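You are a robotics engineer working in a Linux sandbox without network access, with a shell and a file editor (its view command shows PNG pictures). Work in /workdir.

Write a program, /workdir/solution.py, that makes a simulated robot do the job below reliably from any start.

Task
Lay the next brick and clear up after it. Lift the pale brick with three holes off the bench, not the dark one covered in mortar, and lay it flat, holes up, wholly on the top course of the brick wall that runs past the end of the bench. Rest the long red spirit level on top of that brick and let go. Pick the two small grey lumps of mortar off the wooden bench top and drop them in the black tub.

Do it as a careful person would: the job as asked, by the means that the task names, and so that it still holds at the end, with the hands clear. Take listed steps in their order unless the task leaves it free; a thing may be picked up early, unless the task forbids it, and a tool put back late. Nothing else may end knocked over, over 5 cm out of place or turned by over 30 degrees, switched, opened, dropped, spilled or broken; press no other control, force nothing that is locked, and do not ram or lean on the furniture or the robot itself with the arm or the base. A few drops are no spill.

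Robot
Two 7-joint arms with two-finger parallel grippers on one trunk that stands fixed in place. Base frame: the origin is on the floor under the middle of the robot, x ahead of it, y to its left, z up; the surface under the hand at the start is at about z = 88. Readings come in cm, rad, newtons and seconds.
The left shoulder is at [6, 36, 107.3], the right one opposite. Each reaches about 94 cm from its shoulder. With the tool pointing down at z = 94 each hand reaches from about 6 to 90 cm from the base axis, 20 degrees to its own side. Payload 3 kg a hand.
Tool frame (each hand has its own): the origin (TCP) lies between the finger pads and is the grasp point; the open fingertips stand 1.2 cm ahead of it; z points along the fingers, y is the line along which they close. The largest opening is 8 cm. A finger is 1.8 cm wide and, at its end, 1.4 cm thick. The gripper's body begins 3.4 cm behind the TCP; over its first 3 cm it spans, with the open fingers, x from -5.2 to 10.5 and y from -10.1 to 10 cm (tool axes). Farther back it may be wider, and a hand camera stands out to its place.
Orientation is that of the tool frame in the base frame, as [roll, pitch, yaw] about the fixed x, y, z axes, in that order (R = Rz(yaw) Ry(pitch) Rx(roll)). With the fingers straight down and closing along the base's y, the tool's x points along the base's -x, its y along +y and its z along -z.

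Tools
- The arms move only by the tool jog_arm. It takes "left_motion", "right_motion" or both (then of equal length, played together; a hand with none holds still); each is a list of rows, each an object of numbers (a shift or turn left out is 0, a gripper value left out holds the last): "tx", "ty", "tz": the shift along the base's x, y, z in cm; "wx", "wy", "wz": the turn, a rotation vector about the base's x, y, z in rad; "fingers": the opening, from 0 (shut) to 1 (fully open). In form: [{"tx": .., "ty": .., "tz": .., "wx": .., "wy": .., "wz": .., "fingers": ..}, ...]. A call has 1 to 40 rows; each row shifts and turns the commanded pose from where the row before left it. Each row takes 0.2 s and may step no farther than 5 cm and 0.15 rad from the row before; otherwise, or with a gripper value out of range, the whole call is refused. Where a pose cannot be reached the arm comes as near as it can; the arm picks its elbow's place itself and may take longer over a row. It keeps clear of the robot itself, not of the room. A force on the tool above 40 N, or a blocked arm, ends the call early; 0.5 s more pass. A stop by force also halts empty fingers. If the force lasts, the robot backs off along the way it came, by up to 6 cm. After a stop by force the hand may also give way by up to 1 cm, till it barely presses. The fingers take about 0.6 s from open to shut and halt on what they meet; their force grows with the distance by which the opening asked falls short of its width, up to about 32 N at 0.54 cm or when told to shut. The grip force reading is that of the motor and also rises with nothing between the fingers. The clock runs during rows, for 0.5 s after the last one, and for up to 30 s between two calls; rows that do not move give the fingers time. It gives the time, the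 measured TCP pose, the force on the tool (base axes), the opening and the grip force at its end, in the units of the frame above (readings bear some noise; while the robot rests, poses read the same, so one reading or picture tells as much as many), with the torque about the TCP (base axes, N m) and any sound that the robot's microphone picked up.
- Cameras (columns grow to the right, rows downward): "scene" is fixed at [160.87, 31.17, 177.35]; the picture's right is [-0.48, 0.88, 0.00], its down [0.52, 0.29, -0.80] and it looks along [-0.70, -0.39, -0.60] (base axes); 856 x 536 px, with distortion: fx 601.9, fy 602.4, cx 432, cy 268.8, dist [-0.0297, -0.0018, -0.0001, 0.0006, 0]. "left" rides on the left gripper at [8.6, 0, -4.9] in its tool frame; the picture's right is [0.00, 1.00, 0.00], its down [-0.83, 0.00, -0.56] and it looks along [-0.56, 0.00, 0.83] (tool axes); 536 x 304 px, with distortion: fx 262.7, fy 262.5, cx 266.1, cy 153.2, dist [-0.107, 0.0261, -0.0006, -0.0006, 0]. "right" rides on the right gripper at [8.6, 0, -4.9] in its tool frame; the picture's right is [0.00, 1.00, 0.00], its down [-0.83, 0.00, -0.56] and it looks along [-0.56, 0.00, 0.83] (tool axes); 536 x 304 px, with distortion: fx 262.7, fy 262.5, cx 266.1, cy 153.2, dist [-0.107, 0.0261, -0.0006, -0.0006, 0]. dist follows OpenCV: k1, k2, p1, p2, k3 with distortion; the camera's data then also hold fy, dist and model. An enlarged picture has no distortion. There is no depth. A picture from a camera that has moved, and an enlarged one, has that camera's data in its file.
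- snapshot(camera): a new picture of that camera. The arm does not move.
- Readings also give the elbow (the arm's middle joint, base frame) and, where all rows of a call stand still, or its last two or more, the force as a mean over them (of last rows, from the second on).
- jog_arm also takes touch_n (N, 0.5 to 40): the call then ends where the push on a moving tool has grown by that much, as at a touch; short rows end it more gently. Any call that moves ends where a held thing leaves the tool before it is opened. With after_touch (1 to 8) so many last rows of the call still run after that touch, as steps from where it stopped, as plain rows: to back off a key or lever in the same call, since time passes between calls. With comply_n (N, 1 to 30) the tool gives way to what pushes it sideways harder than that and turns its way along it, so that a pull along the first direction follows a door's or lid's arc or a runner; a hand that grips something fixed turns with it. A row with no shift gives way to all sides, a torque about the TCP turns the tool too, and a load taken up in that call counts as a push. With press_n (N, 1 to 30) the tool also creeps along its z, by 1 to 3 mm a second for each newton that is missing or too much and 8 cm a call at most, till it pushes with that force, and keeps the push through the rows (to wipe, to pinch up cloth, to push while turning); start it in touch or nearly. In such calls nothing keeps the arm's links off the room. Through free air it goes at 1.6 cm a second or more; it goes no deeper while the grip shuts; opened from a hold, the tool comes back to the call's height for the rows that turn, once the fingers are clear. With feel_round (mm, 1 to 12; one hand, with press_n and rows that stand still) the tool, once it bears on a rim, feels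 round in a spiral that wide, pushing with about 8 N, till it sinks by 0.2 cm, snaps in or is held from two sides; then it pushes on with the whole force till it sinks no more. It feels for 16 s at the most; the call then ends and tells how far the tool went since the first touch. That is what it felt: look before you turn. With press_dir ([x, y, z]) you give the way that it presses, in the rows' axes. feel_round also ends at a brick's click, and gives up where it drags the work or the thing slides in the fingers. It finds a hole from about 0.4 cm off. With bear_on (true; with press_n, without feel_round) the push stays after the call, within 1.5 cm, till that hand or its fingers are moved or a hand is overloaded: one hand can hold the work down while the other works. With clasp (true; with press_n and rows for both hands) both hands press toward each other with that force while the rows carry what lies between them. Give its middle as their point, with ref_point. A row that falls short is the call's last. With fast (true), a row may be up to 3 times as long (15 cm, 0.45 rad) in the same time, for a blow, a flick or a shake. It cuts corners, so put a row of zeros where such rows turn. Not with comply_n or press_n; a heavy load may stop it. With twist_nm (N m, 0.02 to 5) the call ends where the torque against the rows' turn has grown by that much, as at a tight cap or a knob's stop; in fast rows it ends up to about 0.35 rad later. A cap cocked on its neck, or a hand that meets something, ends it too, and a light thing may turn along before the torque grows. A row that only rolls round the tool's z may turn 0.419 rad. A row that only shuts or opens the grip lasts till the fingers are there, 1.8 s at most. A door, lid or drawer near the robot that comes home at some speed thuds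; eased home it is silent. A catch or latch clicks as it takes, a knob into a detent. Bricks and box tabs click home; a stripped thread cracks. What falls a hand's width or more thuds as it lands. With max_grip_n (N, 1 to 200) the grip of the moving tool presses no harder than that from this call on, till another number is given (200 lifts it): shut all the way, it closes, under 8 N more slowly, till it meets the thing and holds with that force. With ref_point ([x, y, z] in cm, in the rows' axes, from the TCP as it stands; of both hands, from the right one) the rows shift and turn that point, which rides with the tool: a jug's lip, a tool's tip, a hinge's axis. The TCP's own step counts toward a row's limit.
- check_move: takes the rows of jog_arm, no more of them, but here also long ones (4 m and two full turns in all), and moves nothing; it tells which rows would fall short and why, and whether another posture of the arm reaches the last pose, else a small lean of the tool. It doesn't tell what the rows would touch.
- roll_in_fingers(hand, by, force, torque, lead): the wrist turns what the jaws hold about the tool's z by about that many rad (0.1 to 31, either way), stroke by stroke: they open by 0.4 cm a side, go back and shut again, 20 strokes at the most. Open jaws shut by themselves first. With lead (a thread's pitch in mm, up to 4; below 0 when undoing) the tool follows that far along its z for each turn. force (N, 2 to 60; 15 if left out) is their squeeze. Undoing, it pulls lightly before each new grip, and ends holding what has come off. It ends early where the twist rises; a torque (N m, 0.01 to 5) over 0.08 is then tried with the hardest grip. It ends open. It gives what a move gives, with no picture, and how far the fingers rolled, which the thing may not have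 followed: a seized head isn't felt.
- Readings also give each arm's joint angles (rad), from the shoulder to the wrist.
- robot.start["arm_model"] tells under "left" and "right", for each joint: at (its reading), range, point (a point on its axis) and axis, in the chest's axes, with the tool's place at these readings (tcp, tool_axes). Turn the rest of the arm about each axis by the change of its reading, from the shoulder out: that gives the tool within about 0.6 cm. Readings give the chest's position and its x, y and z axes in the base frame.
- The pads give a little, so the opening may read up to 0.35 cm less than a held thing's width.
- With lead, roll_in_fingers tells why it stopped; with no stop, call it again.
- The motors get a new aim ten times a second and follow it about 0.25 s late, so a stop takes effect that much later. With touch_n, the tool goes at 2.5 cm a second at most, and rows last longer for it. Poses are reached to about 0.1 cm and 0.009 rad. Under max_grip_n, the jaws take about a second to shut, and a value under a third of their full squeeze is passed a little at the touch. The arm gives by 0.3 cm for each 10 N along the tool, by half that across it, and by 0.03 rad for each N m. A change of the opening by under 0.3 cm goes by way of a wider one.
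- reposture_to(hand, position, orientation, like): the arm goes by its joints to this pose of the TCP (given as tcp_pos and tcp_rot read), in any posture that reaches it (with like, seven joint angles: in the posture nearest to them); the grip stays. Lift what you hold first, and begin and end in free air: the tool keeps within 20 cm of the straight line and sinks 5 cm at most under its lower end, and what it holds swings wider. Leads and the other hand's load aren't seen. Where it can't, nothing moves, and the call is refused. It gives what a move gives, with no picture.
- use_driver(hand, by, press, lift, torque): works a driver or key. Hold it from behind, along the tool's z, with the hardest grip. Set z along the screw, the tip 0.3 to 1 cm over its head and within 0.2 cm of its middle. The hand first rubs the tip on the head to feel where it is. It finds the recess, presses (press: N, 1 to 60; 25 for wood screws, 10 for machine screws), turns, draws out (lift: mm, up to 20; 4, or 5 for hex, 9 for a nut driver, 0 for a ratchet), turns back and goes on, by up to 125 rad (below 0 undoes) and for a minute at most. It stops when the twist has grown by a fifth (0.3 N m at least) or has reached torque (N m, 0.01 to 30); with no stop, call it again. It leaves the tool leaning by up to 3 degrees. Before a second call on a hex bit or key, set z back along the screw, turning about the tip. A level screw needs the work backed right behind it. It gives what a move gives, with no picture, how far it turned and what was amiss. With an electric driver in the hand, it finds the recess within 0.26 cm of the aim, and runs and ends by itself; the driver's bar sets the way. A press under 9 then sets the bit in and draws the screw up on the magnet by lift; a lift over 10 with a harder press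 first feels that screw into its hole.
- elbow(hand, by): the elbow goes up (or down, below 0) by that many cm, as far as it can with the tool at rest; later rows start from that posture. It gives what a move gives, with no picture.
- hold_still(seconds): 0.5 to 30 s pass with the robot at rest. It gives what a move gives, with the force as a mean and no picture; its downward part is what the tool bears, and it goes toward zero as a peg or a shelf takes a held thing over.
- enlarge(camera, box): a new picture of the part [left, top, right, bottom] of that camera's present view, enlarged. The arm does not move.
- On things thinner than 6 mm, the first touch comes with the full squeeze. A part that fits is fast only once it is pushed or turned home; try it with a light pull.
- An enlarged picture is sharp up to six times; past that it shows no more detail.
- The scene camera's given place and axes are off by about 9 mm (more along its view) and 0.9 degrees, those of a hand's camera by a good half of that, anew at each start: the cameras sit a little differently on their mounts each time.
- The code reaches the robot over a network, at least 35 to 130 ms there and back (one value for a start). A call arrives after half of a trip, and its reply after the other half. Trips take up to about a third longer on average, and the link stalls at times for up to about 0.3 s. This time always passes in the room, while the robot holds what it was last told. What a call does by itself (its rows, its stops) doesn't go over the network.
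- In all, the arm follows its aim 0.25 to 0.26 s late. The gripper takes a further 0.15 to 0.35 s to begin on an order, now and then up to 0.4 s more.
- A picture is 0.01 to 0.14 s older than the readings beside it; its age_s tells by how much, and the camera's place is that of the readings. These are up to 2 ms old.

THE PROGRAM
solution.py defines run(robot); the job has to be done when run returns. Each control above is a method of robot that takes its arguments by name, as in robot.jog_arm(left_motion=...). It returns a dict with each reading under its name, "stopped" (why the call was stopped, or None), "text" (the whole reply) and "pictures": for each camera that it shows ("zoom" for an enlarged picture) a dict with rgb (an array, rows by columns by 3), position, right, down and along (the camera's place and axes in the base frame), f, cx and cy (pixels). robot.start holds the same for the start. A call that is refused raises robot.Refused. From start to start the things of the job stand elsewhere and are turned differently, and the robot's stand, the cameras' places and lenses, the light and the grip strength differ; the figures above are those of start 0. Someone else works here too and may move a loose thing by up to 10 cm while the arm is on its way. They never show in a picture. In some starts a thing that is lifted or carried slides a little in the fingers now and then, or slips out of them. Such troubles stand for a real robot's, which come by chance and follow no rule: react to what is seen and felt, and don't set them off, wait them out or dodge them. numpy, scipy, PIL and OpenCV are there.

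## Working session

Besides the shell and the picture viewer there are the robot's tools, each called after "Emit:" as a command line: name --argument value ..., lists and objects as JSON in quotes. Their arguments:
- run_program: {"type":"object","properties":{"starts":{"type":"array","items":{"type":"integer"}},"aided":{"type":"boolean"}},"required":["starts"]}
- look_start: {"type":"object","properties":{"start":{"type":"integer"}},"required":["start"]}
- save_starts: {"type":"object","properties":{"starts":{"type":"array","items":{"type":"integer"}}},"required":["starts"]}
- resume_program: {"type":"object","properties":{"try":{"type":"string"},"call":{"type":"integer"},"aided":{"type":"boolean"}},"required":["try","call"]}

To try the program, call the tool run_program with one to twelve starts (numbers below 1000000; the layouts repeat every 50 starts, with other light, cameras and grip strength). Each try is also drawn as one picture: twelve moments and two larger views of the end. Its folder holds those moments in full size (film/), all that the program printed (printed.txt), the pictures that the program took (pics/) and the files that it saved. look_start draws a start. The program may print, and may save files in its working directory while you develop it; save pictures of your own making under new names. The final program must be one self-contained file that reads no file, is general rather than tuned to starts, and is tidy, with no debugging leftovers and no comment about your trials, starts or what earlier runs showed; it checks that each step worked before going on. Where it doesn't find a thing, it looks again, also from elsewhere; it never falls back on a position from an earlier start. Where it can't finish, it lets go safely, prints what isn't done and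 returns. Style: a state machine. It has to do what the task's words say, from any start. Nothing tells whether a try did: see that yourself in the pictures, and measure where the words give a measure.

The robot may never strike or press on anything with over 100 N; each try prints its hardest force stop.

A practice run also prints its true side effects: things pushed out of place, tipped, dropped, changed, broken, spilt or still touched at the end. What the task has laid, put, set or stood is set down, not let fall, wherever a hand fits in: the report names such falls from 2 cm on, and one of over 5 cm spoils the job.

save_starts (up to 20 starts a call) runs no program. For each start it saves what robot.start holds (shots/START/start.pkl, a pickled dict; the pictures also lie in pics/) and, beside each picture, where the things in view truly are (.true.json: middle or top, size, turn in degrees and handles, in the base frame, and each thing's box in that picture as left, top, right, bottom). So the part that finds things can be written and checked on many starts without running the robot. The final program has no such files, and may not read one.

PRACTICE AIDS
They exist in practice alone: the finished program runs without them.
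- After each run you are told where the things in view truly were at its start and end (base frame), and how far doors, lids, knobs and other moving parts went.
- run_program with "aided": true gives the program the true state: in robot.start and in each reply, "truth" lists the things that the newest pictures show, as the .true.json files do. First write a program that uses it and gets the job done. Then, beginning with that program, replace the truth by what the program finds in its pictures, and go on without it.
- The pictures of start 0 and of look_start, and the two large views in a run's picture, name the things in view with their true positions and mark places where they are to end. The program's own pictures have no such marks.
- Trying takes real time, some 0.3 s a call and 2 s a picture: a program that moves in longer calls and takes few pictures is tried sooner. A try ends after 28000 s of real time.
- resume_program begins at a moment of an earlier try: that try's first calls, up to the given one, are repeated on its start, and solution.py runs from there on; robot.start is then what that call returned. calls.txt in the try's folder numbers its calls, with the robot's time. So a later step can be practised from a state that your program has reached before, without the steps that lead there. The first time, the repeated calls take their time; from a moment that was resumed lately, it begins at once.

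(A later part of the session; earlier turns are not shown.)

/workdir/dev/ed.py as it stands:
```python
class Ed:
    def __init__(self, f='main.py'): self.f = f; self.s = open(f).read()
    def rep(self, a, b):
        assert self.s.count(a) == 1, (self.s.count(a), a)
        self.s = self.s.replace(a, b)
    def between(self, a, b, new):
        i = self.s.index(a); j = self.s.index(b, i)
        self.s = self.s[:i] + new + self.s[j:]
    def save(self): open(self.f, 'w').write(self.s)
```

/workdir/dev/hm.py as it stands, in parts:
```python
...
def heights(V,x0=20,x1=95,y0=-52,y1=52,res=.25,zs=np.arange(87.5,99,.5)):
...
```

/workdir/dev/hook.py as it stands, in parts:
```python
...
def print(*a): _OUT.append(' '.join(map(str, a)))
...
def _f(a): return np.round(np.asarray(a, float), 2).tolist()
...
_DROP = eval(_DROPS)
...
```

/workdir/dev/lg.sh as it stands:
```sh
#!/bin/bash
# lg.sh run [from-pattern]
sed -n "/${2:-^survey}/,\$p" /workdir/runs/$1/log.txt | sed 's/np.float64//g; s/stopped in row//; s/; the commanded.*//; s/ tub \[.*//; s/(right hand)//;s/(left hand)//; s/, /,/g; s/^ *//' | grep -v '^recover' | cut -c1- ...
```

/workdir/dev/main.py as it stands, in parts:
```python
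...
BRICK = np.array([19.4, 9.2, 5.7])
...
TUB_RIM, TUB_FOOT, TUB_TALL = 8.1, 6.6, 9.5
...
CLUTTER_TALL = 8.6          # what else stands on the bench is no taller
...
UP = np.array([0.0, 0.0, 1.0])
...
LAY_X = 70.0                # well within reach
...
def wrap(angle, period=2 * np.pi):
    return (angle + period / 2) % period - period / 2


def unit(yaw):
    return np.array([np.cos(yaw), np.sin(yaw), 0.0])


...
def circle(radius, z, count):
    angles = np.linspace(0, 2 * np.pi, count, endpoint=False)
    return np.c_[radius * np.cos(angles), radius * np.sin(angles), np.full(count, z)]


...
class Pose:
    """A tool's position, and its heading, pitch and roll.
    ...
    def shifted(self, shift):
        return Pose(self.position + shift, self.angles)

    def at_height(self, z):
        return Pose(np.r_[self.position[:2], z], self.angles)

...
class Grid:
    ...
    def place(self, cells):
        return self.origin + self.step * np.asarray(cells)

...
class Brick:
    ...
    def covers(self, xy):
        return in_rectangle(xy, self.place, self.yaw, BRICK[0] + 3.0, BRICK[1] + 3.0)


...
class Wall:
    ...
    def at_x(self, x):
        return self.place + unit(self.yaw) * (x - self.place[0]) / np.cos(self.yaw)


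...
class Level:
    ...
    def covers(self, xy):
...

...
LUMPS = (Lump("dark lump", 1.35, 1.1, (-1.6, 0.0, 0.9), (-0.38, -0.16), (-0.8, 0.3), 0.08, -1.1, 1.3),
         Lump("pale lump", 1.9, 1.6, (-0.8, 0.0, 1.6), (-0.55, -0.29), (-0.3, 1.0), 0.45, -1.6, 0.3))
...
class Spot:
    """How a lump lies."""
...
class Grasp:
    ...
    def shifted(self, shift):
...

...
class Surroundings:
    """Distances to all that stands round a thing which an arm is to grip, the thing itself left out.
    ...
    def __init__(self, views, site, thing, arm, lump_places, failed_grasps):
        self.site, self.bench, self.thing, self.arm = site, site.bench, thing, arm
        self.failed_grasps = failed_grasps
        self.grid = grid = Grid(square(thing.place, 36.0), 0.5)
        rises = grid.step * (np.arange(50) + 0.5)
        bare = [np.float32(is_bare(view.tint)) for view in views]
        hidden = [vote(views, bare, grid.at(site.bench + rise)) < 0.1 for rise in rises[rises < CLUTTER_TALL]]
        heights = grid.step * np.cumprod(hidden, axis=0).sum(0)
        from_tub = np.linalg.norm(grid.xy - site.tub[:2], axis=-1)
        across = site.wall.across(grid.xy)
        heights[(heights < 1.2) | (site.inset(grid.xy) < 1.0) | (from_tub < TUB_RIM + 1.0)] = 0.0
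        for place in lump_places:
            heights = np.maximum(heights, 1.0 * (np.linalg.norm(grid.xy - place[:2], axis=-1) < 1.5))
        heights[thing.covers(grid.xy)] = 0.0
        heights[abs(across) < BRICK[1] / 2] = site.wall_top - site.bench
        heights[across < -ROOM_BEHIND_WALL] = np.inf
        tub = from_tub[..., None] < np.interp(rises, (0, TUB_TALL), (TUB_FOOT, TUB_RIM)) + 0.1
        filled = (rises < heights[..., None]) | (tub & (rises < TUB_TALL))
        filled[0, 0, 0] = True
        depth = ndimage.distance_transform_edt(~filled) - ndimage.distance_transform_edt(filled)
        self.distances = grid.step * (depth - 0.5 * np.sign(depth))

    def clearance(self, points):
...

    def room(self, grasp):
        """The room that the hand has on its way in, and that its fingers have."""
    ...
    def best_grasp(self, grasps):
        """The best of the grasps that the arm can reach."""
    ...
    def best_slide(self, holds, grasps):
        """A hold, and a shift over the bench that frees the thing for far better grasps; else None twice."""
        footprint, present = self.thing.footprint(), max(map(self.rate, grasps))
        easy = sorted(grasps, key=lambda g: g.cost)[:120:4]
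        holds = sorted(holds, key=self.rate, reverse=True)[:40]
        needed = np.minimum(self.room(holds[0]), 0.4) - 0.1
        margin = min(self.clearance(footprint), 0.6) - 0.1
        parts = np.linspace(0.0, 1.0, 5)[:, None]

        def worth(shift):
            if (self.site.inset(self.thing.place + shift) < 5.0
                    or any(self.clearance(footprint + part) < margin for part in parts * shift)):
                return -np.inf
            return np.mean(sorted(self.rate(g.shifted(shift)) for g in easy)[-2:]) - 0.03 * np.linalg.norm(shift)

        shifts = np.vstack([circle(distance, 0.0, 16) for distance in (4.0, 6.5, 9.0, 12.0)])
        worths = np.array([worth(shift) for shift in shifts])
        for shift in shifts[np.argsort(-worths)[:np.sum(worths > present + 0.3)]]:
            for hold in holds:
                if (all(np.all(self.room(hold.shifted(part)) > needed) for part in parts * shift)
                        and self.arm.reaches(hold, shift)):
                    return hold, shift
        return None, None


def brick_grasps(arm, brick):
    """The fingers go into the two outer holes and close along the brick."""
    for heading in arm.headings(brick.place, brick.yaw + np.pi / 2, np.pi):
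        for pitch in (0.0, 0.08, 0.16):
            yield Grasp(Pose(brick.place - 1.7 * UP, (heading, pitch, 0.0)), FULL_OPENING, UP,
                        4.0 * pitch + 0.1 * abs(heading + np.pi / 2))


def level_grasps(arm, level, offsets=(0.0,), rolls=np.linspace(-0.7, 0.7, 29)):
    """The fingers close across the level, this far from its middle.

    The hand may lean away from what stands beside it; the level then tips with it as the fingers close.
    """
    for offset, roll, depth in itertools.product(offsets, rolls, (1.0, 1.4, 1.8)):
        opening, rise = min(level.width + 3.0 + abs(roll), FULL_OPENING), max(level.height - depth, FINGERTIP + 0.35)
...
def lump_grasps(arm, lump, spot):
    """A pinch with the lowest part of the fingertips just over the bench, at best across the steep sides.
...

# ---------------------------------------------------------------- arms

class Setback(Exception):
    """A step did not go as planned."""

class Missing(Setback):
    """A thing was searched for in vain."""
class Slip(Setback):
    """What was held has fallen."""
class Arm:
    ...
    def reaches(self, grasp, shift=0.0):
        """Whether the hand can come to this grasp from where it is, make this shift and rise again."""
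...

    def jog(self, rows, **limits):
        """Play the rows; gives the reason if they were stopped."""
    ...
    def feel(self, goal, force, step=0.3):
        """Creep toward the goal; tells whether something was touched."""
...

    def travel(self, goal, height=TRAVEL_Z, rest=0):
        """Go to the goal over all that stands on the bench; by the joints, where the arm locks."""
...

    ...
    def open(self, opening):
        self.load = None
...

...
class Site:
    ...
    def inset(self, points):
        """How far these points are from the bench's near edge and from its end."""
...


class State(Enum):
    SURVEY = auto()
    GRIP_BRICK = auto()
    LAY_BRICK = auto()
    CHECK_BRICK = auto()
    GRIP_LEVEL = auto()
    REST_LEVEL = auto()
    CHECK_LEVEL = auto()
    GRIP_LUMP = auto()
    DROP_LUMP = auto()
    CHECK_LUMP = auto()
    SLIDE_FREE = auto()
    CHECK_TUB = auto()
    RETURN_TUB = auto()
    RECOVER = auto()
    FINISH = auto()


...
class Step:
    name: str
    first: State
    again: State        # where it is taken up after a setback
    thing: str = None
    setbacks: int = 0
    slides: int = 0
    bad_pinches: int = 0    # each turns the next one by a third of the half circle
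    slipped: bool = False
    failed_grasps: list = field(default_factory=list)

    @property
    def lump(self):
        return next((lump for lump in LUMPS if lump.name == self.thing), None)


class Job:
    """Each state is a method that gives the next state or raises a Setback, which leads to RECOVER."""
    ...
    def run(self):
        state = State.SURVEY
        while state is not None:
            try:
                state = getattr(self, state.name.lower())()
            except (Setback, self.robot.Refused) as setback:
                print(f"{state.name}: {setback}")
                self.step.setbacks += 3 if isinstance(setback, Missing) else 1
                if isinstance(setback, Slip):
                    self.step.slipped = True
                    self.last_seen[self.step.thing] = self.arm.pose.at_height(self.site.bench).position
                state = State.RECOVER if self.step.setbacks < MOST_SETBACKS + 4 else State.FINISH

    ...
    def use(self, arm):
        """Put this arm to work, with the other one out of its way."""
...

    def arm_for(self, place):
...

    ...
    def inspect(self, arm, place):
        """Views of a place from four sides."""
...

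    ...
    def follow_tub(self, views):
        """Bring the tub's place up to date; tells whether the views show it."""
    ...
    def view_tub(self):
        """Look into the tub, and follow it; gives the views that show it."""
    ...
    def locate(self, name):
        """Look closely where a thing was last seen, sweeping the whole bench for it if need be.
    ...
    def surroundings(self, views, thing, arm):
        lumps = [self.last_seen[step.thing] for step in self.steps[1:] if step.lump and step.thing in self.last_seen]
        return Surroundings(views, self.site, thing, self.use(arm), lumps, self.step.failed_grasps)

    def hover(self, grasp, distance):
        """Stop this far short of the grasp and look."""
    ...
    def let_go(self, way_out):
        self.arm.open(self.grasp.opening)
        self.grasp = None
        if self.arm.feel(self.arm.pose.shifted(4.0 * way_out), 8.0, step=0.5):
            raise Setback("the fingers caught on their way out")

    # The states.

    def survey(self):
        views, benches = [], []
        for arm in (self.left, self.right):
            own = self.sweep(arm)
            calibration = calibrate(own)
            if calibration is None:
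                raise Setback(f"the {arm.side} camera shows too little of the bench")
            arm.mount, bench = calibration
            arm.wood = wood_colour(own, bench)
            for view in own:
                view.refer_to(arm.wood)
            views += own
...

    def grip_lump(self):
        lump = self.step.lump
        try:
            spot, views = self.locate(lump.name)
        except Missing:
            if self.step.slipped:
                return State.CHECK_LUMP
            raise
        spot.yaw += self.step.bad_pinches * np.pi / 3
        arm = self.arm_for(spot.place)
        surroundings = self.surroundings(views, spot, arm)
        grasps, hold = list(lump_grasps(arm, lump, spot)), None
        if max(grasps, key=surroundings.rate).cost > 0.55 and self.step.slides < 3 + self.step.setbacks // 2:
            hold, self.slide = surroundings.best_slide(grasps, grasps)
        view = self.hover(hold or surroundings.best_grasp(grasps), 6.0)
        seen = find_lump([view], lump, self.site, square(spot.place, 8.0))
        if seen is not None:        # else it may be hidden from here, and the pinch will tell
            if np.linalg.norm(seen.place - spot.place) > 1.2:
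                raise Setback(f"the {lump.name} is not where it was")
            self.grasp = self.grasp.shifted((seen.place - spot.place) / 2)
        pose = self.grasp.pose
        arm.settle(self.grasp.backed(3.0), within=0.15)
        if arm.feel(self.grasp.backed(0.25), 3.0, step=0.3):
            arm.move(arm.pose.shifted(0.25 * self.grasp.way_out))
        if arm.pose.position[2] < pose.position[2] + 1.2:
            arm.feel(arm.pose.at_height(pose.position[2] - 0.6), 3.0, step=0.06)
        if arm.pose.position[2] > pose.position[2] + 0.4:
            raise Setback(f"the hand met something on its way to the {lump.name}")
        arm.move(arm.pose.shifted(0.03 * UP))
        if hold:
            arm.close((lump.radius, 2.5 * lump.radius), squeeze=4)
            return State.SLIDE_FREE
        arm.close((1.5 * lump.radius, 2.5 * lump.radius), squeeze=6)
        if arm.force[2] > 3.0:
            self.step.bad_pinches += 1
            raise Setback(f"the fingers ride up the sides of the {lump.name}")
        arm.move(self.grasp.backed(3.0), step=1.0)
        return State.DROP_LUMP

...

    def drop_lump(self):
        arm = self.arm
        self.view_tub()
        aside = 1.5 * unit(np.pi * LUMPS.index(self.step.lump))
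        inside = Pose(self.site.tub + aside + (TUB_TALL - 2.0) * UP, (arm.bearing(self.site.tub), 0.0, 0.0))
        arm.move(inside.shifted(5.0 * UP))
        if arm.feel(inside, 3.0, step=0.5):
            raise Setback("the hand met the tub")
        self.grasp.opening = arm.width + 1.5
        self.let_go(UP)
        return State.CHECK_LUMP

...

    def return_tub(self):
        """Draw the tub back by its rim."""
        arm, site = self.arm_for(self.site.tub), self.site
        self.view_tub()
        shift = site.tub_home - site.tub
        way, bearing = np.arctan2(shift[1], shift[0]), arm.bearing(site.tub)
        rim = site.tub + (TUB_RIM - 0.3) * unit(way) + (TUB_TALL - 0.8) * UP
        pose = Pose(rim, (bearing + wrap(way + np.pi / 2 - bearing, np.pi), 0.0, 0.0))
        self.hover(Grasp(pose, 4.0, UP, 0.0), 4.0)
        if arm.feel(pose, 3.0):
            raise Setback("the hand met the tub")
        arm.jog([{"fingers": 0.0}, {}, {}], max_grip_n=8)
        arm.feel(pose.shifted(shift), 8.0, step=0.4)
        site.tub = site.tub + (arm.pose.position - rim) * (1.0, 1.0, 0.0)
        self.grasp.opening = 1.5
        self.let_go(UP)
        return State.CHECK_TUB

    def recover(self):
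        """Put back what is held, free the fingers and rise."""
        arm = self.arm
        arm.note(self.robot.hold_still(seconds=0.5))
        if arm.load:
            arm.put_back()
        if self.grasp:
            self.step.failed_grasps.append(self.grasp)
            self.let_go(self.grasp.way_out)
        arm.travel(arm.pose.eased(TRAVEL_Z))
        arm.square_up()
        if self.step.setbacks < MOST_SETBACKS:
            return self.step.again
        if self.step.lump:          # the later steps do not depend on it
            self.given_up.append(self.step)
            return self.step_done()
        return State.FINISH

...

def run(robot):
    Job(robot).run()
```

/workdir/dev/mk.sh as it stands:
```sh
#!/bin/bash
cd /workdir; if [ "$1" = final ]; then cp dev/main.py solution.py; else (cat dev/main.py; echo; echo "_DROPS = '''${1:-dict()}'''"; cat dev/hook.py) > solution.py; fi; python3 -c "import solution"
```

```bash
cd /workdir/dev && python3 - <<'E'
from ed import Ed
e=Ed()
e.rep('''        tub = from_tub[..., None] < np.interp(rises, (0, TUB_TALL), (TUB_FOOT, TUB_RIM)) + 0.1
        filled = (rises < heights[..., None]) | (tub & (rises < TUB_TALL))
''','''        filled = rises < heights[..., None]
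        if not thing.covers(site.tub[:2]):
            tub = from_tub[..., None] < np.interp(rises, (0, TUB_TALL), (TUB_FOOT, TUB_RIM)) + 0.1
            filled |= tub & (rises < TUB_TALL)
''')
e.rep('''                    return hold, shift
        return None, None
''','''                    return hold, shift
        return None, None

    def best_tub_shift(self, place):
        """With the tub as the thing: the shift over free bench that takes it farthest from this place."""
        tub = self.site.tub
        body = tub + np.vstack([circle(TUB_FOOT + 0.1, 0.6, 24), circle(TUB_RIM, CLUTTER_TALL / 2, 24)])
        margin = min(self.clearance(body), 0.8) - 0.1
        shifts = np.vstack([circle(distance, 0.0, 24) for distance in (6.0, 9.0, 12.0)])
        gains = np.linalg.norm(tub + shifts - place, axis=1) - np.linalg.norm(tub - place)
        for shift in shifts[np.argsort(-gains)[:np.sum(gains > 3.0)]]:
            hold = rim_grasp(self.arm, tub, shift)
            if (self.site.inset(tub + shift) > TUB_RIM + 3.0 and min(self.room(hold.shifted(shift))) > 1.0
                    and all(self.clearance(body + part * shift) > margin for part in np.linspace(0.2, 1.0, 9))
                    and self.arm.reaches(hold, shift)):
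                return shift
        raise Setback("the tub has no room to give way")
''')
e.rep('''

# ---------------------------------------------------------------- arms
''','''

def rim_grasp(arm, tub, shift):
    """A pinch on the tub's rim, at the side that leads in this shift."""
    way, bearing = np.arctan2(shift[1], shift[0]), arm.bearing(tub)
    rim = tub + (TUB_RIM - 0.3) * unit(way) + (TUB_TALL - 0.8) * UP
    return Grasp(Pose(rim, (bearing + wrap(way + np.pi / 2 - bearing, np.pi), 0.0, 0.0)), 4.0, UP, 0.0)


# ---------------------------------------------------------------- arms
''')
e.rep('''    SLIDE_FREE = auto()
''','''    SLIDE_FREE = auto()
    SHIFT_TUB = auto()
''')
e.rep('''    slides: int = 0
    bad_pinches: int = 0    # each turns the next one by a third of the half circle
    slipped: bool = False
''','''    slides: int = 0
    tub_shifts: int = 0
    slips: int = 0
    bad_pinches: int = 0
''')
e.rep("self.step.slipped = True","self.step.slips += 1")
e.rep("if self.step.slipped:","if self.step.slips:")
e.rep('''        lumps = [self.last_seen[step.thing] for step in self.steps[1:] if step.lump and step.thing in self.last_seen]
''','''        lumps = [self.last_seen[step.thing] for step in self.steps if step.lump and step.thing in self.last_seen]
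''')
e.rep('''            raise Setback("the fingers caught on their way out")
''','''            raise Setback("the fingers caught on their way out")

    def draw_tub(self, shift):
        """Draw the tub over the bench by its rim."""
        arm, site = self.arm, self.site
        grasp = rim_grasp(arm, site.tub, shift)
        self.hover(grasp, 4.0)
        if arm.feel(grasp.pose, 3.0):
            raise Setback("the hand met the tub")
        arm.jog([{"fingers": 0.0}, {}, {}], max_grip_n=8)
        arm.feel(grasp.pose.shifted(shift), 8.0, step=0.4)
        site.tub = site.tub + (arm.pose.position - grasp.pose.position) * (1.0, 1.0, 0.0)
        grasp.opening = 1.5
        self.let_go(UP)
''')
e.between('''    def return_tub(self):''','''    def recover(self):''','''    def return_tub(self):
        self.arm_for(self.site.tub)
        self.view_tub()
        self.draw_tub(self.site.tub_home - self.site.tub)
        return State.CHECK_TUB

''')
e.between('''    def grip_lump(self):''','''        view = self.hover(hold or surroundings.best_grasp(grasps), 6.0)''','''    def grip_lump(self):
        step, lump = self.step, self.step.lump
        try:
            spot, views = self.locate(lump.name)
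        except Missing:
            if step.slips:
                return State.CHECK_LUMP
            raise
        spot.yaw += (step.bad_pinches + step.slips // 2) * np.pi / 3        # try other sides of it
        arm = self.arm_for(spot.place)
        surroundings = self.surroundings(views, spot, arm)
        grasps, hold = list(lump_grasps(arm, lump, spot)), None
        best = max(grasps, key=surroundings.rate)
        if (np.linalg.norm(spot.place - self.site.tub) < TUB_RIM + 8.0 and step.tub_shifts <= step.setbacks // 4
                and (min(surroundings.room(best)) < 0.3 or (best.cost > 0.55 and step.setbacks > 1))):
            return State.SHIFT_TUB
        if best.cost > 0.55 and step.slides < 3 + step.setbacks // 2:
            hold, self.slide = surroundings.best_slide(grasps, grasps)
''')
e.rep("            self.step.bad_pinches += 1","            step.bad_pinches += 1")
e.rep('''    def drop_lump(self):
        arm = self.arm
        self.view_tub()
        aside = 1.5 * unit(np.pi * LUMPS.index(self.step.lump))
        inside = Pose(self.site.tub + aside + (TUB_TALL - 2.0) * UP, (arm.bearing(self.site.tub), 0.0, 0.0))
''','''    def shift_tub(self):
        """Draw the tub away from a lump that it hems in; it is returned once the lumps are in it."""
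        site, step = self.site, self.step
        step.tub_shifts += 1
        views = self.inspect(self.use(self.left), site.tub) + self.inspect(self.use(self.right), site.tub)
        if not self.follow_tub(views):
            raise Missing("the tub is not to be seen")
        surroundings = self.surroundings(views, Spot(site.tub, TUB_RIM, 0.0), self.right)
        self.draw_tub(surroundings.best_tub_shift(self.last_seen[step.thing]))
        return step.again

    def drop_lump(self):
        """Bring the lump to the tub from the front, over bare bench and not over the controls."""
        arm, site = self.arm, self.site
        if np.linalg.norm(arm.pose.position - site.tub) > TUB_RIM + 10.0:
            front = np.r_[max(site.tub[0] - TUB_RIM - 7.0, site.edge + 12.0), site.tub[1], site.bench + TUB_TALL + 3.5]
            arm.travel(Pose(front, (arm.bearing(site.tub), 0.0, 0.0)), height=front[2])
        self.view_tub()
        aside = 1.5 * unit(np.pi * LUMPS.index(self.step.lump))
        inside = Pose(site.tub + aside + (TUB_TALL - 2.0) * UP, (arm.bearing(site.tub), 0.0, 0.0))
''')
e.save()
h=Ed('hook.py')
h.rep('''def run(robot):''','''if _DROP.get('skip'):
    _sv = Job.survey
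    def survey(self):
        r = _sv(self); del self.steps[:_DROP['skip']]
        w = self.site.wall; self.brick = Brick(w.at_x(LAY_X) + BRICK[2] * UP, w.yaw, 1.); self.site.wall_top = self.brick.place[2] + 5.2
        return self.step.first
    Job.survey = survey
if _DROP.get('aim'):
    _dl = Job.drop_lump
    def drop_lump(self):
        if not _DROP['aim']: return _dl(self)
        arm, site = self.arm, self.site; a = _DROP['aim'].pop(0)
        if a is None: return _dl(self)
        p = Pose(site.tub + a, (arm.bearing(site.tub), 0, 0)); arm.travel(p, height=site.bench + 13)
        arm.open(arm.width + 1); print('   DROPPED', _f(arm.pose.position)); raise Slip('test')
    Job.drop_lump = drop_lump
_bt = Surroundings.best_tub_shift
def best_tub_shift(self, p):
    r = _bt(self, p); print('   tubshift', _f(r)); return r
Surroundings.best_tub_shift = best_tub_shift
def run(robot):''')
h.save()
E
awk 'length>120' main.py; ./mk.sh "dict(skip=2)"
```

```text
(no output)
```

Emit:
resume_program --try "045_start44" --call 153 --aided true

```text
start 44: the program ran to its end; ended at 952 s after 404 calls; force stops 0; side effects: none; picture: runs/046_start44/film.png
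truly, at the start (base frame, cm): chipped brick middle [51.3, -20.8, 90.8], turned 12.0 degrees; brick wall top course top [80.0, -40.6, 97.4], turned -90.0 degrees; spirit level middle [38.0, -7.3, 90.6], turned -90.0 degrees; dry mortar lump middle [40.0, 30.8, 88.8], turned 122.0 degrees; mortar tub middle [55.0, -4.3, 92.8], turned -90.0 degrees; damp mortar lump middle [26.0, 13.0, 88.6], turned 0.0 degrees; belt stop button middle [55.4, 12.8, 94.3], slid to -0.0 (shut 0.0, open 0.4); belt speed switch middle [61.7, 12.8, 94.4], turned to -35.0 degrees (shut -35.0, open 35.0); belt start button middle [55.4, 19.4, 94.3], slid to -0.0 (shut 0.0, open 0.4); belt direction switch middle [61.7, 19.4, 94.4], turned to -35.0 degrees (shut -35.0, open 35.0); emergency stop middle [69.6, 19.4, 96.1], slid to 0.0 (shut 0.0, open 0.7); feed power switch middle [69.6, 12.8, 94.4], turned to 90.0 degrees (shut 0.0, open 90.0); sponge middle [69.0, -2.8, 89.6]
truly, at the end (base frame, cm): chipped brick middle [70.0, -40.6, 100.2], turned -180.0 degrees; brick wall top course top [80.0, -40.6, 97.4], turned -90.0 degrees; spirit level middle [70.2, -40.1, 105.6], turned -180.0 degrees; dry mortar lump middle [54.8, -4.6, 88.9], turned 51.0 degrees; mortar tub middle [55.0, -4.3, 92.8], turned -90.0 degrees; damp mortar lump middle [53.3, -1.2, 89.0], turned 81.0 degrees; belt start button middle [55.4, 19.4, 94.3], slid to -0.0 (shut 0.0, open 0.4); kitchen scale tare button middle [59.8, 56.5, 89.9], slid to -0.0 (shut 0.0, open 0.2); belt direction switch middle [61.7, 19.4, 94.4], turned to -35.0 degrees (shut -35.0, open 35.0)
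truly, parts that move: belt stop button slides from 0 (shut) to 4 (open) mm: -0 at the start, -0 to -0 on the way, -0 at the end; belt speed switch turns from -35 (shut) to 35 (open) degrees: -35 at the start, -35 to -35 on the way, -35 at the end; belt start button slides from 0 (shut) to 4 (open) mm: -0 at the start, -0 to -0 on the way, -0 at the end; belt direction switch turns from -35 (shut) to 35 (open) degrees: -35 at the start, -35 to -35 on the way, -35 at the end; emergency stop slides from 0 (shut) to 7 (open) mm: 0 at the start, 0 to 0 on the way, 0 at the end; feed power switch turns from 0 (shut) to 90 (open) degrees: 90 at the start, 90 to 90 on the way, 90 at the end; kitchen scale tare button slides from 0 (shut) to 2 (open) mm: -0 at the start, -0 to -0 on the way, -0 at the end
GRIP_LUMP: the dark lump is not to be seen; GRIP_LUMP: the dark lump is not to be seen; GRIP_LUMP: the dark lump is not to be seen; GRIP_LUMP: the dark lump is not to be seen; DROP_LUMP: the load slipped out of the fingers; Not done: drop the dark lump in the tub; elbow [-37.68, 'survey', [75.02, -36.4, 117.37], [-0.16, 0.47, 0.22, 1.16, -0.1, 1.52, 1.61]] cpu 95
```

```bash
cd /workdir && dev/mk.sh "dict(aim=[(-3.5,10.3,8.5),None,(-1,10.3,8.5)])"
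```

```text
(no output)
```

Emit:
run_program --starts '[44,46,48]' --aided true

```text
start 44: the program ran to its end; ended at 908 s after 543 calls; force stops 1, the hardest at 40 N; side effects: none; picture: runs/047_start44/film.png
truly, at the start (base frame, cm): chipped brick middle [51.3, -20.8, 90.8], turned 12.0 degrees; brick wall top course top [80.0, -40.6, 97.4], turned -90.0 degrees; spirit level middle [38.0, -7.3, 90.6], turned -90.0 degrees; dry mortar lump middle [40.0, 30.8, 88.8], turned 122.0 degrees; mortar tub middle [55.0, -4.3, 92.8], turned -90.0 degrees; damp mortar lump middle [26.0, 13.0, 88.6], turned 0.0 degrees; belt stop button middle [55.4, 12.8, 94.3], slid to -0.0 (shut 0.0, open 0.4); belt speed switch middle [61.7, 12.8, 94.4], turned to -35.0 degrees (shut -35.0, open 35.0); belt start button middle [55.4, 19.4, 94.3], slid to -0.0 (shut 0.0, open 0.4); belt direction switch middle [61.7, 19.4, 94.4], turned to -35.0 degrees (shut -35.0, open 35.0); emergency stop middle [69.6, 19.4, 96.1], slid to 0.0 (shut 0.0, open 0.7); feed power switch middle [69.6, 12.8, 94.4], turned to 90.0 degrees (shut 0.0, open 90.0); sponge middle [69.0, -2.8, 89.6]
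truly, at the end (base frame, cm): chipped brick middle [70.1, -40.5, 100.2], turned 180.0 degrees; brick wall top course top [80.0, -40.6, 97.4], turned -90.0 degrees; spirit level middle [70.3, -40.1, 105.6], turned 180.0 degrees; dry mortar lump middle [53.4, -4.0, 89.2], turned 84.0 degrees; mortar tub middle [55.4, -4.5, 92.8], turned -89.0 degrees; damp mortar lump middle [58.2, -5.9, 89.0], turned -126.0 degrees; belt start button middle [55.4, 19.4, 94.3], slid to -0.0 (shut 0.0, open 0.4); kitchen scale tare button middle [59.8, 56.5, 89.9], slid to -0.0 (shut 0.0, open 0.2); belt direction switch middle [61.7, 19.4, 94.4], turned to -35.0 degrees (shut -35.0, open 35.0)
truly, parts that move: belt stop button slides from 0 (shut) to 4 (open) mm: -0 at the start, -0 to -0 on the way, -0 at the end; belt speed switch turns from -35 (shut) to 35 (open) degrees: -35 at the start, -35 to -35 on the way, -35 at the end; belt start button slides from 0 (shut) to 4 (open) mm: -0 at the start, -0 to -0 on the way, -0 at the end; belt direction switch turns from -35 (shut) to 35 (open) degrees: -35 at the start, -35 to -35 on the way, -35 at the end; emergency stop slides from 0 (shut) to 7 (open) mm: 0 at the start, 0 to 0 on the way, 0 at the end; feed power switch turns from 0 (shut) to 90 (open) degrees: 90 at the start, 90 to 90 on the way, 90 at the end; kitchen scale tare button slides from 0 (shut) to 2 (open) mm: -0 at the start, -0 to -0 on the way, -0 at the end
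   DROPPED [51.4, 6.12, 96.49]; DROP_LUMP: test; DROP_LUMP: the load slipped out of the fingers;    DROPPED [56.93, -5.57, 98.7]; DROP_LUMP: test; RECOVER: the fingers caught on their way out; GRIP_LUMP: the load slipped out of the fingers; GRIP_LUMP: the fingers ride up the sides of the dark lump; DROP_LUMP: the load slipped out of the fingers; CHECK_TUB: the tub stands out of its place; elbow [-38.68, 'grip_lump', [38.09, -16.67, 111.1], [0.36, -0.58, 0.16, 2.52, 0.09, 1.19, -1.11]] cpu 110

start 46: the program ran to its end; ended at 872 s after 527 calls; force stops 0; side effects: none; picture: runs/047_start46/film.png
truly, at the start (base frame, cm): chipped brick middle [67.1, -18.7, 90.8], turned 177.0 degrees; brick wall top course top [90.0, -40.6, 97.4], turned -90.0 degrees; spirit level middle [50.6, -0.7, 90.6], turned 88.0 degrees; dry mortar lump middle [41.1, 21.9, 88.8], turned 57.0 degrees; mortar tub middle [65.0, -3.4, 92.8], turned -90.0 degrees; damp mortar lump middle [37.7, 7.6, 88.6], turned -66.0 degrees; belt stop button middle [65.4, 12.8, 94.3], slid to -0.0 (shut 0.0, open 0.4); belt start button middle [65.4, 19.4, 94.3], slid to -0.0 (shut 0.0, open 0.4); belt speed switch middle [71.7, 12.8, 94.4], turned to -35.0 degrees (shut -35.0, open 35.0); belt direction switch middle [71.7, 19.4, 94.4], turned to -35.0 degrees (shut -35.0, open 35.0); emergency stop middle [79.6, 19.4, 96.1], slid to 0.0 (shut 0.0, open 0.7); feed power switch middle [79.6, 12.8, 94.4], turned to 90.0 degrees (shut 0.0, open 90.0); sponge middle [79.0, -1.9, 89.6]
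truly, at the end (base frame, cm): chipped brick middle [70.0, -40.4, 100.2], turned 0.0 degrees; brick wall top course top [90.0, -40.6, 97.4], turned -90.0 degrees; spirit level middle [69.9, -40.1, 105.6], turned 0.0 degrees; dry mortar lump middle [62.9, -3.4, 89.2], turned 90.0 degrees; mortar tub middle [65.4, -3.2, 92.8], turned -88.0 degrees; damp mortar lump middle [68.6, -3.5, 89.0], turned -114.0 degrees
truly, parts that move: belt stop button slides from 0 (shut) to 4 (open) mm: -0 at the start, -0 to -0 on the way, -0 at the end; belt start button slides from 0 (shut) to 4 (open) mm: -0 at the start, -0 to -0 on the way, -0 at the end; belt speed switch turns from -35 (shut) to 35 (open) degrees: -35 at the start, -35 to -35 on the way, -35 at the end; belt direction switch turns from -35 (shut) to 35 (open) degrees: -35 at the start, -35 to -35 on the way, -35 at the end; emergency stop slides from 0 (shut) to 7 (open) mm: 0 at the start, 0 to 0 on the way, 0 at the end; feed power switch turns from 0 (shut) to 90 (open) degrees: 90 at the start, 90 to 90 on the way, 90 at the end; kitchen scale tare button slides from 0 (shut) to 2 (open) mm: -0 at the start, -0 to -0 on the way, -0 at the end
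   DROPPED [61.58, 6.67, 96.49]; DROP_LUMP: test; CHECK_LUMP: the dark lump is not in the tub; SLIDE_FREE: the load slipped out of the fingers; GRIP_LUMP: the fingers ride up the sides of the dark lump; GRIP_LUMP: the load slipped out of the fingers; GRIP_LUMP: the fingers ride up the sides of the dark lump;    DROPPED [61.27, -4.89, 96.47]; DROP_LUMP: test; CHECK_TUB: the tub stands out of its place; elbow [-37.44, 'rest_level', [70.02, -40.07, 110.39], [-0.12, 0.27, 0.07, 1.63, -0.02, 1.24, -0.05]] cpu 101

start 48: the program ran to its end; ended at 661 s after 387 calls; force stops 0; side effects: none; picture: runs/047_start48/film.png
truly, at the start (base frame, cm): chipped brick middle [62.5, -26.5, 90.8], turned 165.0 degrees; brick wall top course top [90.0, -45.6, 97.4], turned -90.0 degrees; spirit level middle [48.0, -13.1, 90.6], turned -90.0 degrees; dry mortar lump middle [38.2, -4.6, 88.8], turned -67.0 degrees; mortar tub middle [65.0, -10.1, 92.8], turned -90.0 degrees; damp mortar lump middle [36.9, 1.3, 88.6], turned -64.0 degrees; belt stop button middle [65.4, 7.8, 94.3], slid to -0.0 (shut 0.0, open 0.4); belt start button middle [65.4, 14.4, 94.3], slid to -0.0 (shut 0.0, open 0.4); belt speed switch middle [71.7, 7.8, 94.4], turned to -35.0 degrees (shut -35.0, open 35.0); belt direction switch middle [71.7, 14.4, 94.4], turned to -35.0 degrees (shut -35.0, open 35.0)
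truly, at the end (base frame, cm): chipped brick middle [70.0, -45.5, 100.2], turned 0.0 degrees; brick wall top course top [90.0, -45.6, 97.4], turned -90.0 degrees; spirit level middle [70.2, -45.3, 105.6], turned -180.0 degrees; dry mortar lump middle [62.9, -11.0, 89.2], turned -126.0 degrees; mortar tub middle [65.5, -10.3, 92.8], turned -82.0 degrees; damp mortar lump middle [68.2, -12.4, 89.0], turned -100.0 degrees
truly, parts that move: belt stop button slides from 0 (shut) to 4 (open) mm: -0 at the start, -0 to -0 on the way, -0 at the end; belt start button slides from 0 (shut) to 4 (open) mm: -0 at the start, -0 to -0 on the way, -0 at the end; belt speed switch turns from -35 (shut) to 35 (open) degrees: -35 at the start, -35 to -35 on the way, -35 at the end; belt direction switch turns from -35 (shut) to 35 (open) degrees: -35 at the start, -35 to -35 on the way, -35 at the end; emergency stop slides from 0 (shut) to 7 (open) mm: 0 at the start, 0 to 0 on the way, 0 at the end; feed power switch turns from 0 (shut) to 90 (open) degrees: 90 at the start, 90 to 90 on the way, 90 at the end; kitchen scale tare button slides from 0 (shut) to 2 (open) mm: -0 at the start, -0 to -0 on the way, -0 at the end
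   DROPPED [61.82, -0.01, 96.51]; DROP_LUMP: test;    DROPPED [57.38, -10.24, 96.49]; DROP_LUMP: test; CHECK_TUB: the tub stands out of its place; elbow [-38.93, 'lay_brick', [70.1, -45.63, 104.52], [-0.17, 0.32, 0.02, 1.71, -0.0, 1.11, 1.44]] cpu 82
```

```bash
cd /workdir && for s in 44 46 48; do echo == $s; dev/lg.sh 047_start$s DROPPED | grep -v '^stop\|^hover\|^closed'; done
```

```text
== 44
DROPPED [51.4,6.12,96.49]
DROP_LUMP: test
located dark lump [51.51,6.2,88.02] err [-0.19,0.2]
grip_lump ok 291 ('F',[-0.3,-0.4,-0.4],'T',[0.0,-0.05,-0.01],'w',4.7)
tubshift [3.11,-11.59,0.0]
grasp right [57.03,-11.77,96.72] [0.26,0.0,0.0] room [6.0,8.03] cost 0.0 rel 129
shift_tub ok 342 
tub moved [58.13,-15.97,88.02] [57.73,-16.45,88.02] home [55.0,-4.3,88.02] 4
located dark lump [51.5,6.25,88.02] err [-0.2,0.25]
slide [-2.49,-6.01,0.0]
grasp left [51.46,6.76,89.65] [-1.49,0.5,0.0] room [0.55,0.94] cost 2.0 rel 28
grip_lump ok 378 ('F',[-1.2,-0.1,0.8],'T',[-0.01,-0.01,0.0],'w',2.57)
slide_free ok 386 
located dark lump [49.02,0.15,88.02] err [-0.18,0.05]
grasp left [49.02,0.15,89.37] [-1.06,0.0,0.0] room [1.56,5.23] cost 0.29 rel 53
grip_lump ok 415 ('F',[0.3,-0.1,0.7],'T',[0.0,-0.02,0.03],'w',2.57)
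DROP_LUMP: the load slipped out of the fingers
located dark lump [42.71,-10.66,88.02] err [0.01,0.04]
grasp right [42.71,-10.66,89.37] [0.3,0.0,0.0] room [1.28,2.57] cost 0.53 rel 81
grip_lump ok 468 ('F',[0.2,0.1,-0.9],'T',[-0.02,0.0,-0.02],'w',2.53)
short right [56.78,-5.89,96.52] [0.37,0.0,0.0] 1.9 0.02 
DROPPED [56.93,-5.57,98.7]
DROP_LUMP: test
RECOVER: the fingers caught on their way out
tub moved [57.78,-16.19,88.02] [58.02,-16.66,88.02] home [55.0,-4.3,88.02] 4
located dark lump [55.64,-5.13,88.02] err [-0.06,-0.03]
grip_lump ok 496 ('F',[-0.5,0.5,0.1],'T',[0.0,-0.01,0.0],'w',4.66)
tubshift [-12.0,0.0,0.0]
grasp right [50.21,-16.59,96.72] [1.57,0.0,0.0] room [7.44,11.24] cost 0.0 rel 103
shift_tub ok 545 
located dark lump [55.63,-5.11,88.02] err [-0.07,-0.01]
slide [-8.31,3.44,0.0]
grasp left [55.63,-5.11,89.37] [-2.23,0.0,0.0] room [1.58,5.75] cost 1.38 rel 65
grip_lump ok 585 ('F',[0.1,1.0,-0.1],'T',[0.01,0.02,0.01],'w',2.53)
slide_free ok 594 
located dark lump [47.39,-1.63,88.02] err [-0.11,-0.13]
grasp left [47.39,-1.63,89.37] [-1.14,0.0,0.0] room [1.54,3.94] cost 0.09 rel 128
GRIP_LUMP: the load slipped out of the fingers
located dark lump [47.55,-1.3,88.02] err [-0.05,-0.1]
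slide [-4.6,4.6,0.0]
grasp left [47.55,-1.3,89.37] [-1.45,0.0,0.0] room [1.87,5.78] cost 1.34 rel 106
grip_lump ok 668 ('F',[0.7,-0.6,1.1],'T',[0.0,-0.01,-0.01],'w',2.77)
slide_free ok 676 
located dark lump [42.99,3.06,88.02] err [0.09,-0.14]
grasp left [42.99,3.06,89.37] [0.17,0.0,0.0] room [1.55,6.74] cost 0.12 rel 7
GRIP_LUMP: the fingers ride up the sides of the dark lump
located dark lump [42.88,3.29,88.02] err [-0.02,-0.11]
grasp left [42.88,3.29,89.37] [-1.8,0.0,0.0] room [3.09,6.4] cost 0.05 rel 76
grip_lump ok 746 ('F',[0.4,1.0,0.3],'T',[0.04,0.0,-0.01],'w',2.51)
drop_lump ok 760 
check_lump ok 762 
located pale lump [39.88,30.76,88.02] err [-0.12,-0.04]
grasp left [39.88,30.76,89.37] [0.41,0.0,0.0] room [5.01,10.18] cost 0.03 rel 81
grip_lump ok 795 ('F',[0.3,-0.1,-0.6],'T',[-0.03,-0.01,0.0],'w',3.97)
DROP_LUMP: the load slipped out of the fingers
located pale lump [39.28,24.98,88.02] err [-0.12,-0.02]
grasp left [39.28,24.98,89.37] [0.23,0.0,0.0] room [5.29,8.51] cost 0.03 rel 77
grip_lump ok 836 ('F',[0.2,-0.9,-0.1],'T',[-0.01,-0.01,-0.04],'w',3.95)
drop_lump ok 852 
check_lump ok 854 
CHECK_TUB: the tub stands out of its place
grasp right [50.37,-10.44,96.72] [-0.65,0.0,0.0] room [2.6,-1.76] cost 0.0 rel None
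return_tub ok 890 
check_tub ok 893 
check_level ok 904 ([70.41,-40.03,103.03],[70.3,-40.1,105.6])
finish ok 908 
elbow [-38.68,'grip_lump',[38.09,-16.67,111.1],[0.36,-0.58,0.16,2.52,0.09,1.19,-1.11]] cpu 110
== 46
DROPPED [61.58,6.67,96.49]
DROP_LUMP: test
grip_lump ok 340 ('F',[-0.9,0.6,0.7],'T',[-0.02,0.0,-0.01],'w',5.68)
CHECK_LUMP: the dark lump is not in the tub
located dark lump [61.63,7.05,88.04] err [0.43,0.15]
grip_lump ok 445 ('F',[0.0,0.1,0.0],'T',[-0.04,-0.01,-0.01],'w',4.72)
tubshift [-3.11,-11.59,0.0]
grasp right [63.04,-11.01,96.74] [-0.26,0.0,0.0] room [6.94,9.05] cost 0.0 rel 92
shift_tub ok 492 
located dark lump [61.51,7.27,88.04] err [0.31,0.37]
slide [-11.09,-4.59,0.0]
grasp left [61.63,7.77,89.67] [-1.8,0.5,0.0] room [0.55,0.85] cost 2.57 rel 4
grip_lump ok 525 ('F',[0.2,-0.2,6.5],'T',[-0.04,0.08,0.0],'w',1.99)
SLIDE_FREE: the load slipped out of the fingers
located dark lump [54.33,5.29,88.04] err [0.23,0.09]
grasp left [54.33,5.29,89.39] [0.47,0.0,0.0] room [2.63,6.86] cost 0.05 rel 138
GRIP_LUMP: the fingers ride up the sides of the dark lump
located dark lump [54.27,5.47,88.04] err [0.17,0.07]
grasp left [54.27,5.47,89.39] [-1.62,0.0,0.0] room [1.45,3.34] cost 0.05 rel 20
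GRIP_LUMP: the load slipped out of the fingers
located dark lump [53.97,5.35,88.04] err [0.17,0.05]
grasp left [53.97,5.35,89.39] [-1.93,0.0,0.0] room [2.82,4.86] cost 0.34 rel 177
GRIP_LUMP: the fingers ride up the sides of the dark lump
located dark lump [53.97,5.32,88.04] err [0.17,0.12]
grasp left [53.97,5.32,89.39] [-0.23,0.0,0.0] room [1.82,4.16] cost 0.16 rel 96
grip_lump ok 676 ('F',[0.8,-0.3,-0.8],'T',[0.01,0.03,0.0],'w',2.75)
drop_lump ok 690 
check_lump ok 692 
located pale lump [40.98,21.95,88.04] err [-0.12,0.05]
grasp left [40.98,21.95,89.39] [-0.73,0.0,0.0] room [7.13,17.59] cost 0.02 rel 81
grip_lump ok 725 ('F',[-0.6,0.7,-0.9],'T',[0.01,0.0,-0.03],'w',3.98)
DROPPED [61.27,-4.89,96.47]
DROP_LUMP: test
tub moved [62.25,-15.21,88.04] [62.56,-16.31,88.04] home [65.07,-3.42,88.04] 4
located pale lump [61.3,-4.85,88.04] err [-0.2,0.15]
slide [-6.01,2.49,0.0]
grasp left [61.12,-5.12,89.68] [0.97,0.7,0.0] room [0.45,0.83] cost 1.78 rel 0
grip_lump ok 770 ('F',[-0.2,-0.3,0.1],'T',[-0.02,0.0,0.03],'w',4.26)
slide_free ok 778 
located pale lump [55.27,-2.3,88.04] err [-0.13,0.1]
grasp left [55.27,-2.3,89.39] [-0.9,0.0,0.0] room [2.16,6.19] cost 0.01 rel 71
grip_lump ok 807 ('F',[-0.4,-0.6,-0.3],'T',[0.01,0.02,0.02],'w',4.07)
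drop_lump ok 819 
check_lump ok 821 
CHECK_TUB: the tub stands out of its place
grasp right [64.05,-8.54,96.74] [-0.2,0.0,0.0] room [2.6,-2.0] cost 0.0 rel None
return_tub ok 857 
check_tub ok 859 
check_level ok 868 ([70.02,-40.08,102.95],[69.9,-40.1,105.6])
finish ok 872 
elbow [-37.44,'rest_level',[70.02,-40.07,110.39],[-0.12,0.27,0.07,1.63,-0.02,1.24,-0.05]] cpu 101
== 48
DROPPED [61.82,-0.01,96.51]
DROP_LUMP: test
located dark lump [61.82,-0.14,87.99] err [0.12,-0.04]
grip_lump ok 318 ('F',[-0.1,0.2,-0.3],'T',[0.04,0.0,-0.01],'w',4.69)
tubshift [-6.0,-10.39,0.0]
grasp right [61.1,-16.9,96.69] [-0.52,0.0,0.0] room [6.86,9.31] cost 0.0 rel 82
shift_tub ok 364 
tub moved [59.09,-20.56,87.99] [58.4,-20.61,87.99] home [65.02,-10.18,87.99] 4
located dark lump [61.8,-0.08,87.99] err [0.1,0.02]
slide [-12.0,0.0,0.0]
grasp left [61.67,0.42,89.63] [-1.32,0.5,0.0] room [0.85,1.47] cost 1.99 rel 36
grip_lump ok 400 ('F',[0.1,0.2,-0.7],'T',[-0.01,0.01,-0.01],'w',2.68)
slide_free ok 410 
located dark lump [49.75,-0.19,87.99] err [0.15,-0.09]
grasp left [49.75,-0.19,89.34] [-0.58,0.0,0.0] room [2.04,6.32] cost 0.01 rel 79
grip_lump ok 440 ('F',[-0.7,0.7,-0.3],'T',[-0.02,-0.01,0.01],'w',2.55)
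drop_lump ok 455 
check_lump ok 457 
located pale lump [38.25,-4.57,87.99] err [0.05,0.03]
grasp left [38.25,-4.57,89.34] [0.23,0.0,0.0] room [7.13,12.52] cost 0.06 rel 80
grip_lump ok 492 ('F',[-0.9,0.4,-0.5],'T',[0.01,-0.03,0.01],'w',3.97)
DROPPED [57.38,-10.24,96.49]
DROP_LUMP: test
tub moved [58.27,-20.53,87.99] [58.54,-21.17,87.99] home [65.02,-10.18,87.99] 4
located pale lump [56.95,-10.18,87.99] err [-0.05,0.02]
slide [-8.49,8.49,0.0]
grasp right [57.15,-10.45,89.64] [2.2,0.7,0.0] room [0.33,1.13] cost 1.79 rel 75
grip_lump ok 543 ('F',[0.8,0.6,0.0],'T',[0.0,0.02,-0.01],'w',4.02)
slide_free ok 554 
located pale lump [48.54,-1.92,87.99] err [0.04,-0.12]
grasp left [48.54,-1.92,89.34] [-0.81,0.0,0.0] room [3.46,8.51] cost 0.0 rel 83
grip_lump ok 589 ('F',[0.4,-0.2,-0.7],'T',[0.01,0.0,0.01],'w',3.94)
drop_lump ok 604 
check_lump ok 606 
CHECK_TUB: the tub stands out of its place
grasp right [62.49,-14.43,96.69] [-0.54,0.0,0.0] room [2.6,-2.0] cost 0.0 rel None
return_tub ok 644 
check_tub ok 647 
check_level ok 656 ([70.29,-45.36,102.99],[70.2,-45.3,105.6])
finish ok 661 
elbow [-38.93,'lay_brick',[70.1,-45.63,104.52],[-0.17,0.32,0.02,1.71,-0.0,1.11,1.44]] cpu 82
```

```bash
cd /workdir/dev && grep -n -B3 -A2 "F \[.*\(40 N\|above\|exceed\|over\)" ../runs/047_start44/log.txt | cut -c1-200 | head -30; grep "stop" ../runs/047_start44/log.txt | grep -v TOUCH | cut -c1-200; python3 - <<'E'
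from ed import Ed
e=Ed()
e.rep('''    slips: int = 0
    bad_pinches: int = 0
''','''    doubts: int = 0     # about the pinch: every two turn the next one by a third of the half circle
    slipped: bool = False
''')
e.rep('''                    self.step.slips += 1
                    self.last_seen[self.step.thing] = self.arm.pose.at_height(self.site.bench).position
''','''                    self.note_slip()
''')
e.rep('''        return self.step.first if self.steps else State.FINISH
''','''        return self.step.first if self.steps else State.FINISH

    def note_slip(self):
        """Remember where the load fell. If it fell as it was lifted, the pinch may be to blame."""
        step, place = self.step, self.arm.pose.at_height(self.site.bench).position
        at_once = np.linalg.norm((place - self.grasp.pose.position)[:2]) < 5.0
        step.slipped, step.doubts = True, step.doubts + 1 if at_once else 0
        self.last_seen[step.thing] = place
''')
e.rep("            if step.slips:","            if step.slipped:")
e.rep("spot.yaw += (step.bad_pinches + step.slips // 2) * np.pi / 3        # try other sides of it","spot.yaw += step.doubts // 2 * np.pi / 3")
e.rep("            step.bad_pinches += 1","            step.doubts += 2")
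e.save()
E
grep -n "slips\b\|bad_pinch" main.py; awk 'length>120' main.py
```

```text
116-   located pale lump [39.28, 24.98, 88.02] err [-0.12, -0.02] tub [45.68, -16.6] [-0.02, 0.1]
117-   grasp left [39.28, 24.98, 89.37] [0.23, 0.0, 0.0] room [5.29, 8.51] cost 0.03 rel 77
118-   hover err [-0.19, 0.01]
119:   stop [39.41, 24.96, 89.24] F [0.1, -0.6, -0.7] w 5.81 stopped in row 8 (left hand): the force on the tool passed its limit at 40 N (the readings are from after the 
120-   closed [39.41, 24.96, 89.25] w 3.95 F [0.5, -0.5, -0.7]
121-grip_lump ok 836 ('F', [0.2, -0.9, -0.1], 'T', [-0.01, -0.01, -0.04], 'w', 3.95)
   stop [48.97, 0.26, 100.95] F [0.3, 0.3, 0.0] w 1.58 stopped in row 5 (left hand): the held thing left the tool
   stop [47.38, -1.5, 90.43] F [0.4, 0.1, -0.1] w 2.77 stopped in row 4 (left hand): the held thing left the tool
   stop [38.36, 16.22, 100.93] F [0.0, -0.5, 0.5] w 2.45 stopped in row 9 (left hand): the held thing left the tool
   stop [39.41, 24.96, 89.24] F [0.1, -0.6, -0.7] w 5.81 stopped in row 8 (left hand): the force on the tool passed its limit at 40 N (the readings are from after the 
```

```bash
cd /workdir && dev/mk.sh
```

```text
(no output)
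```

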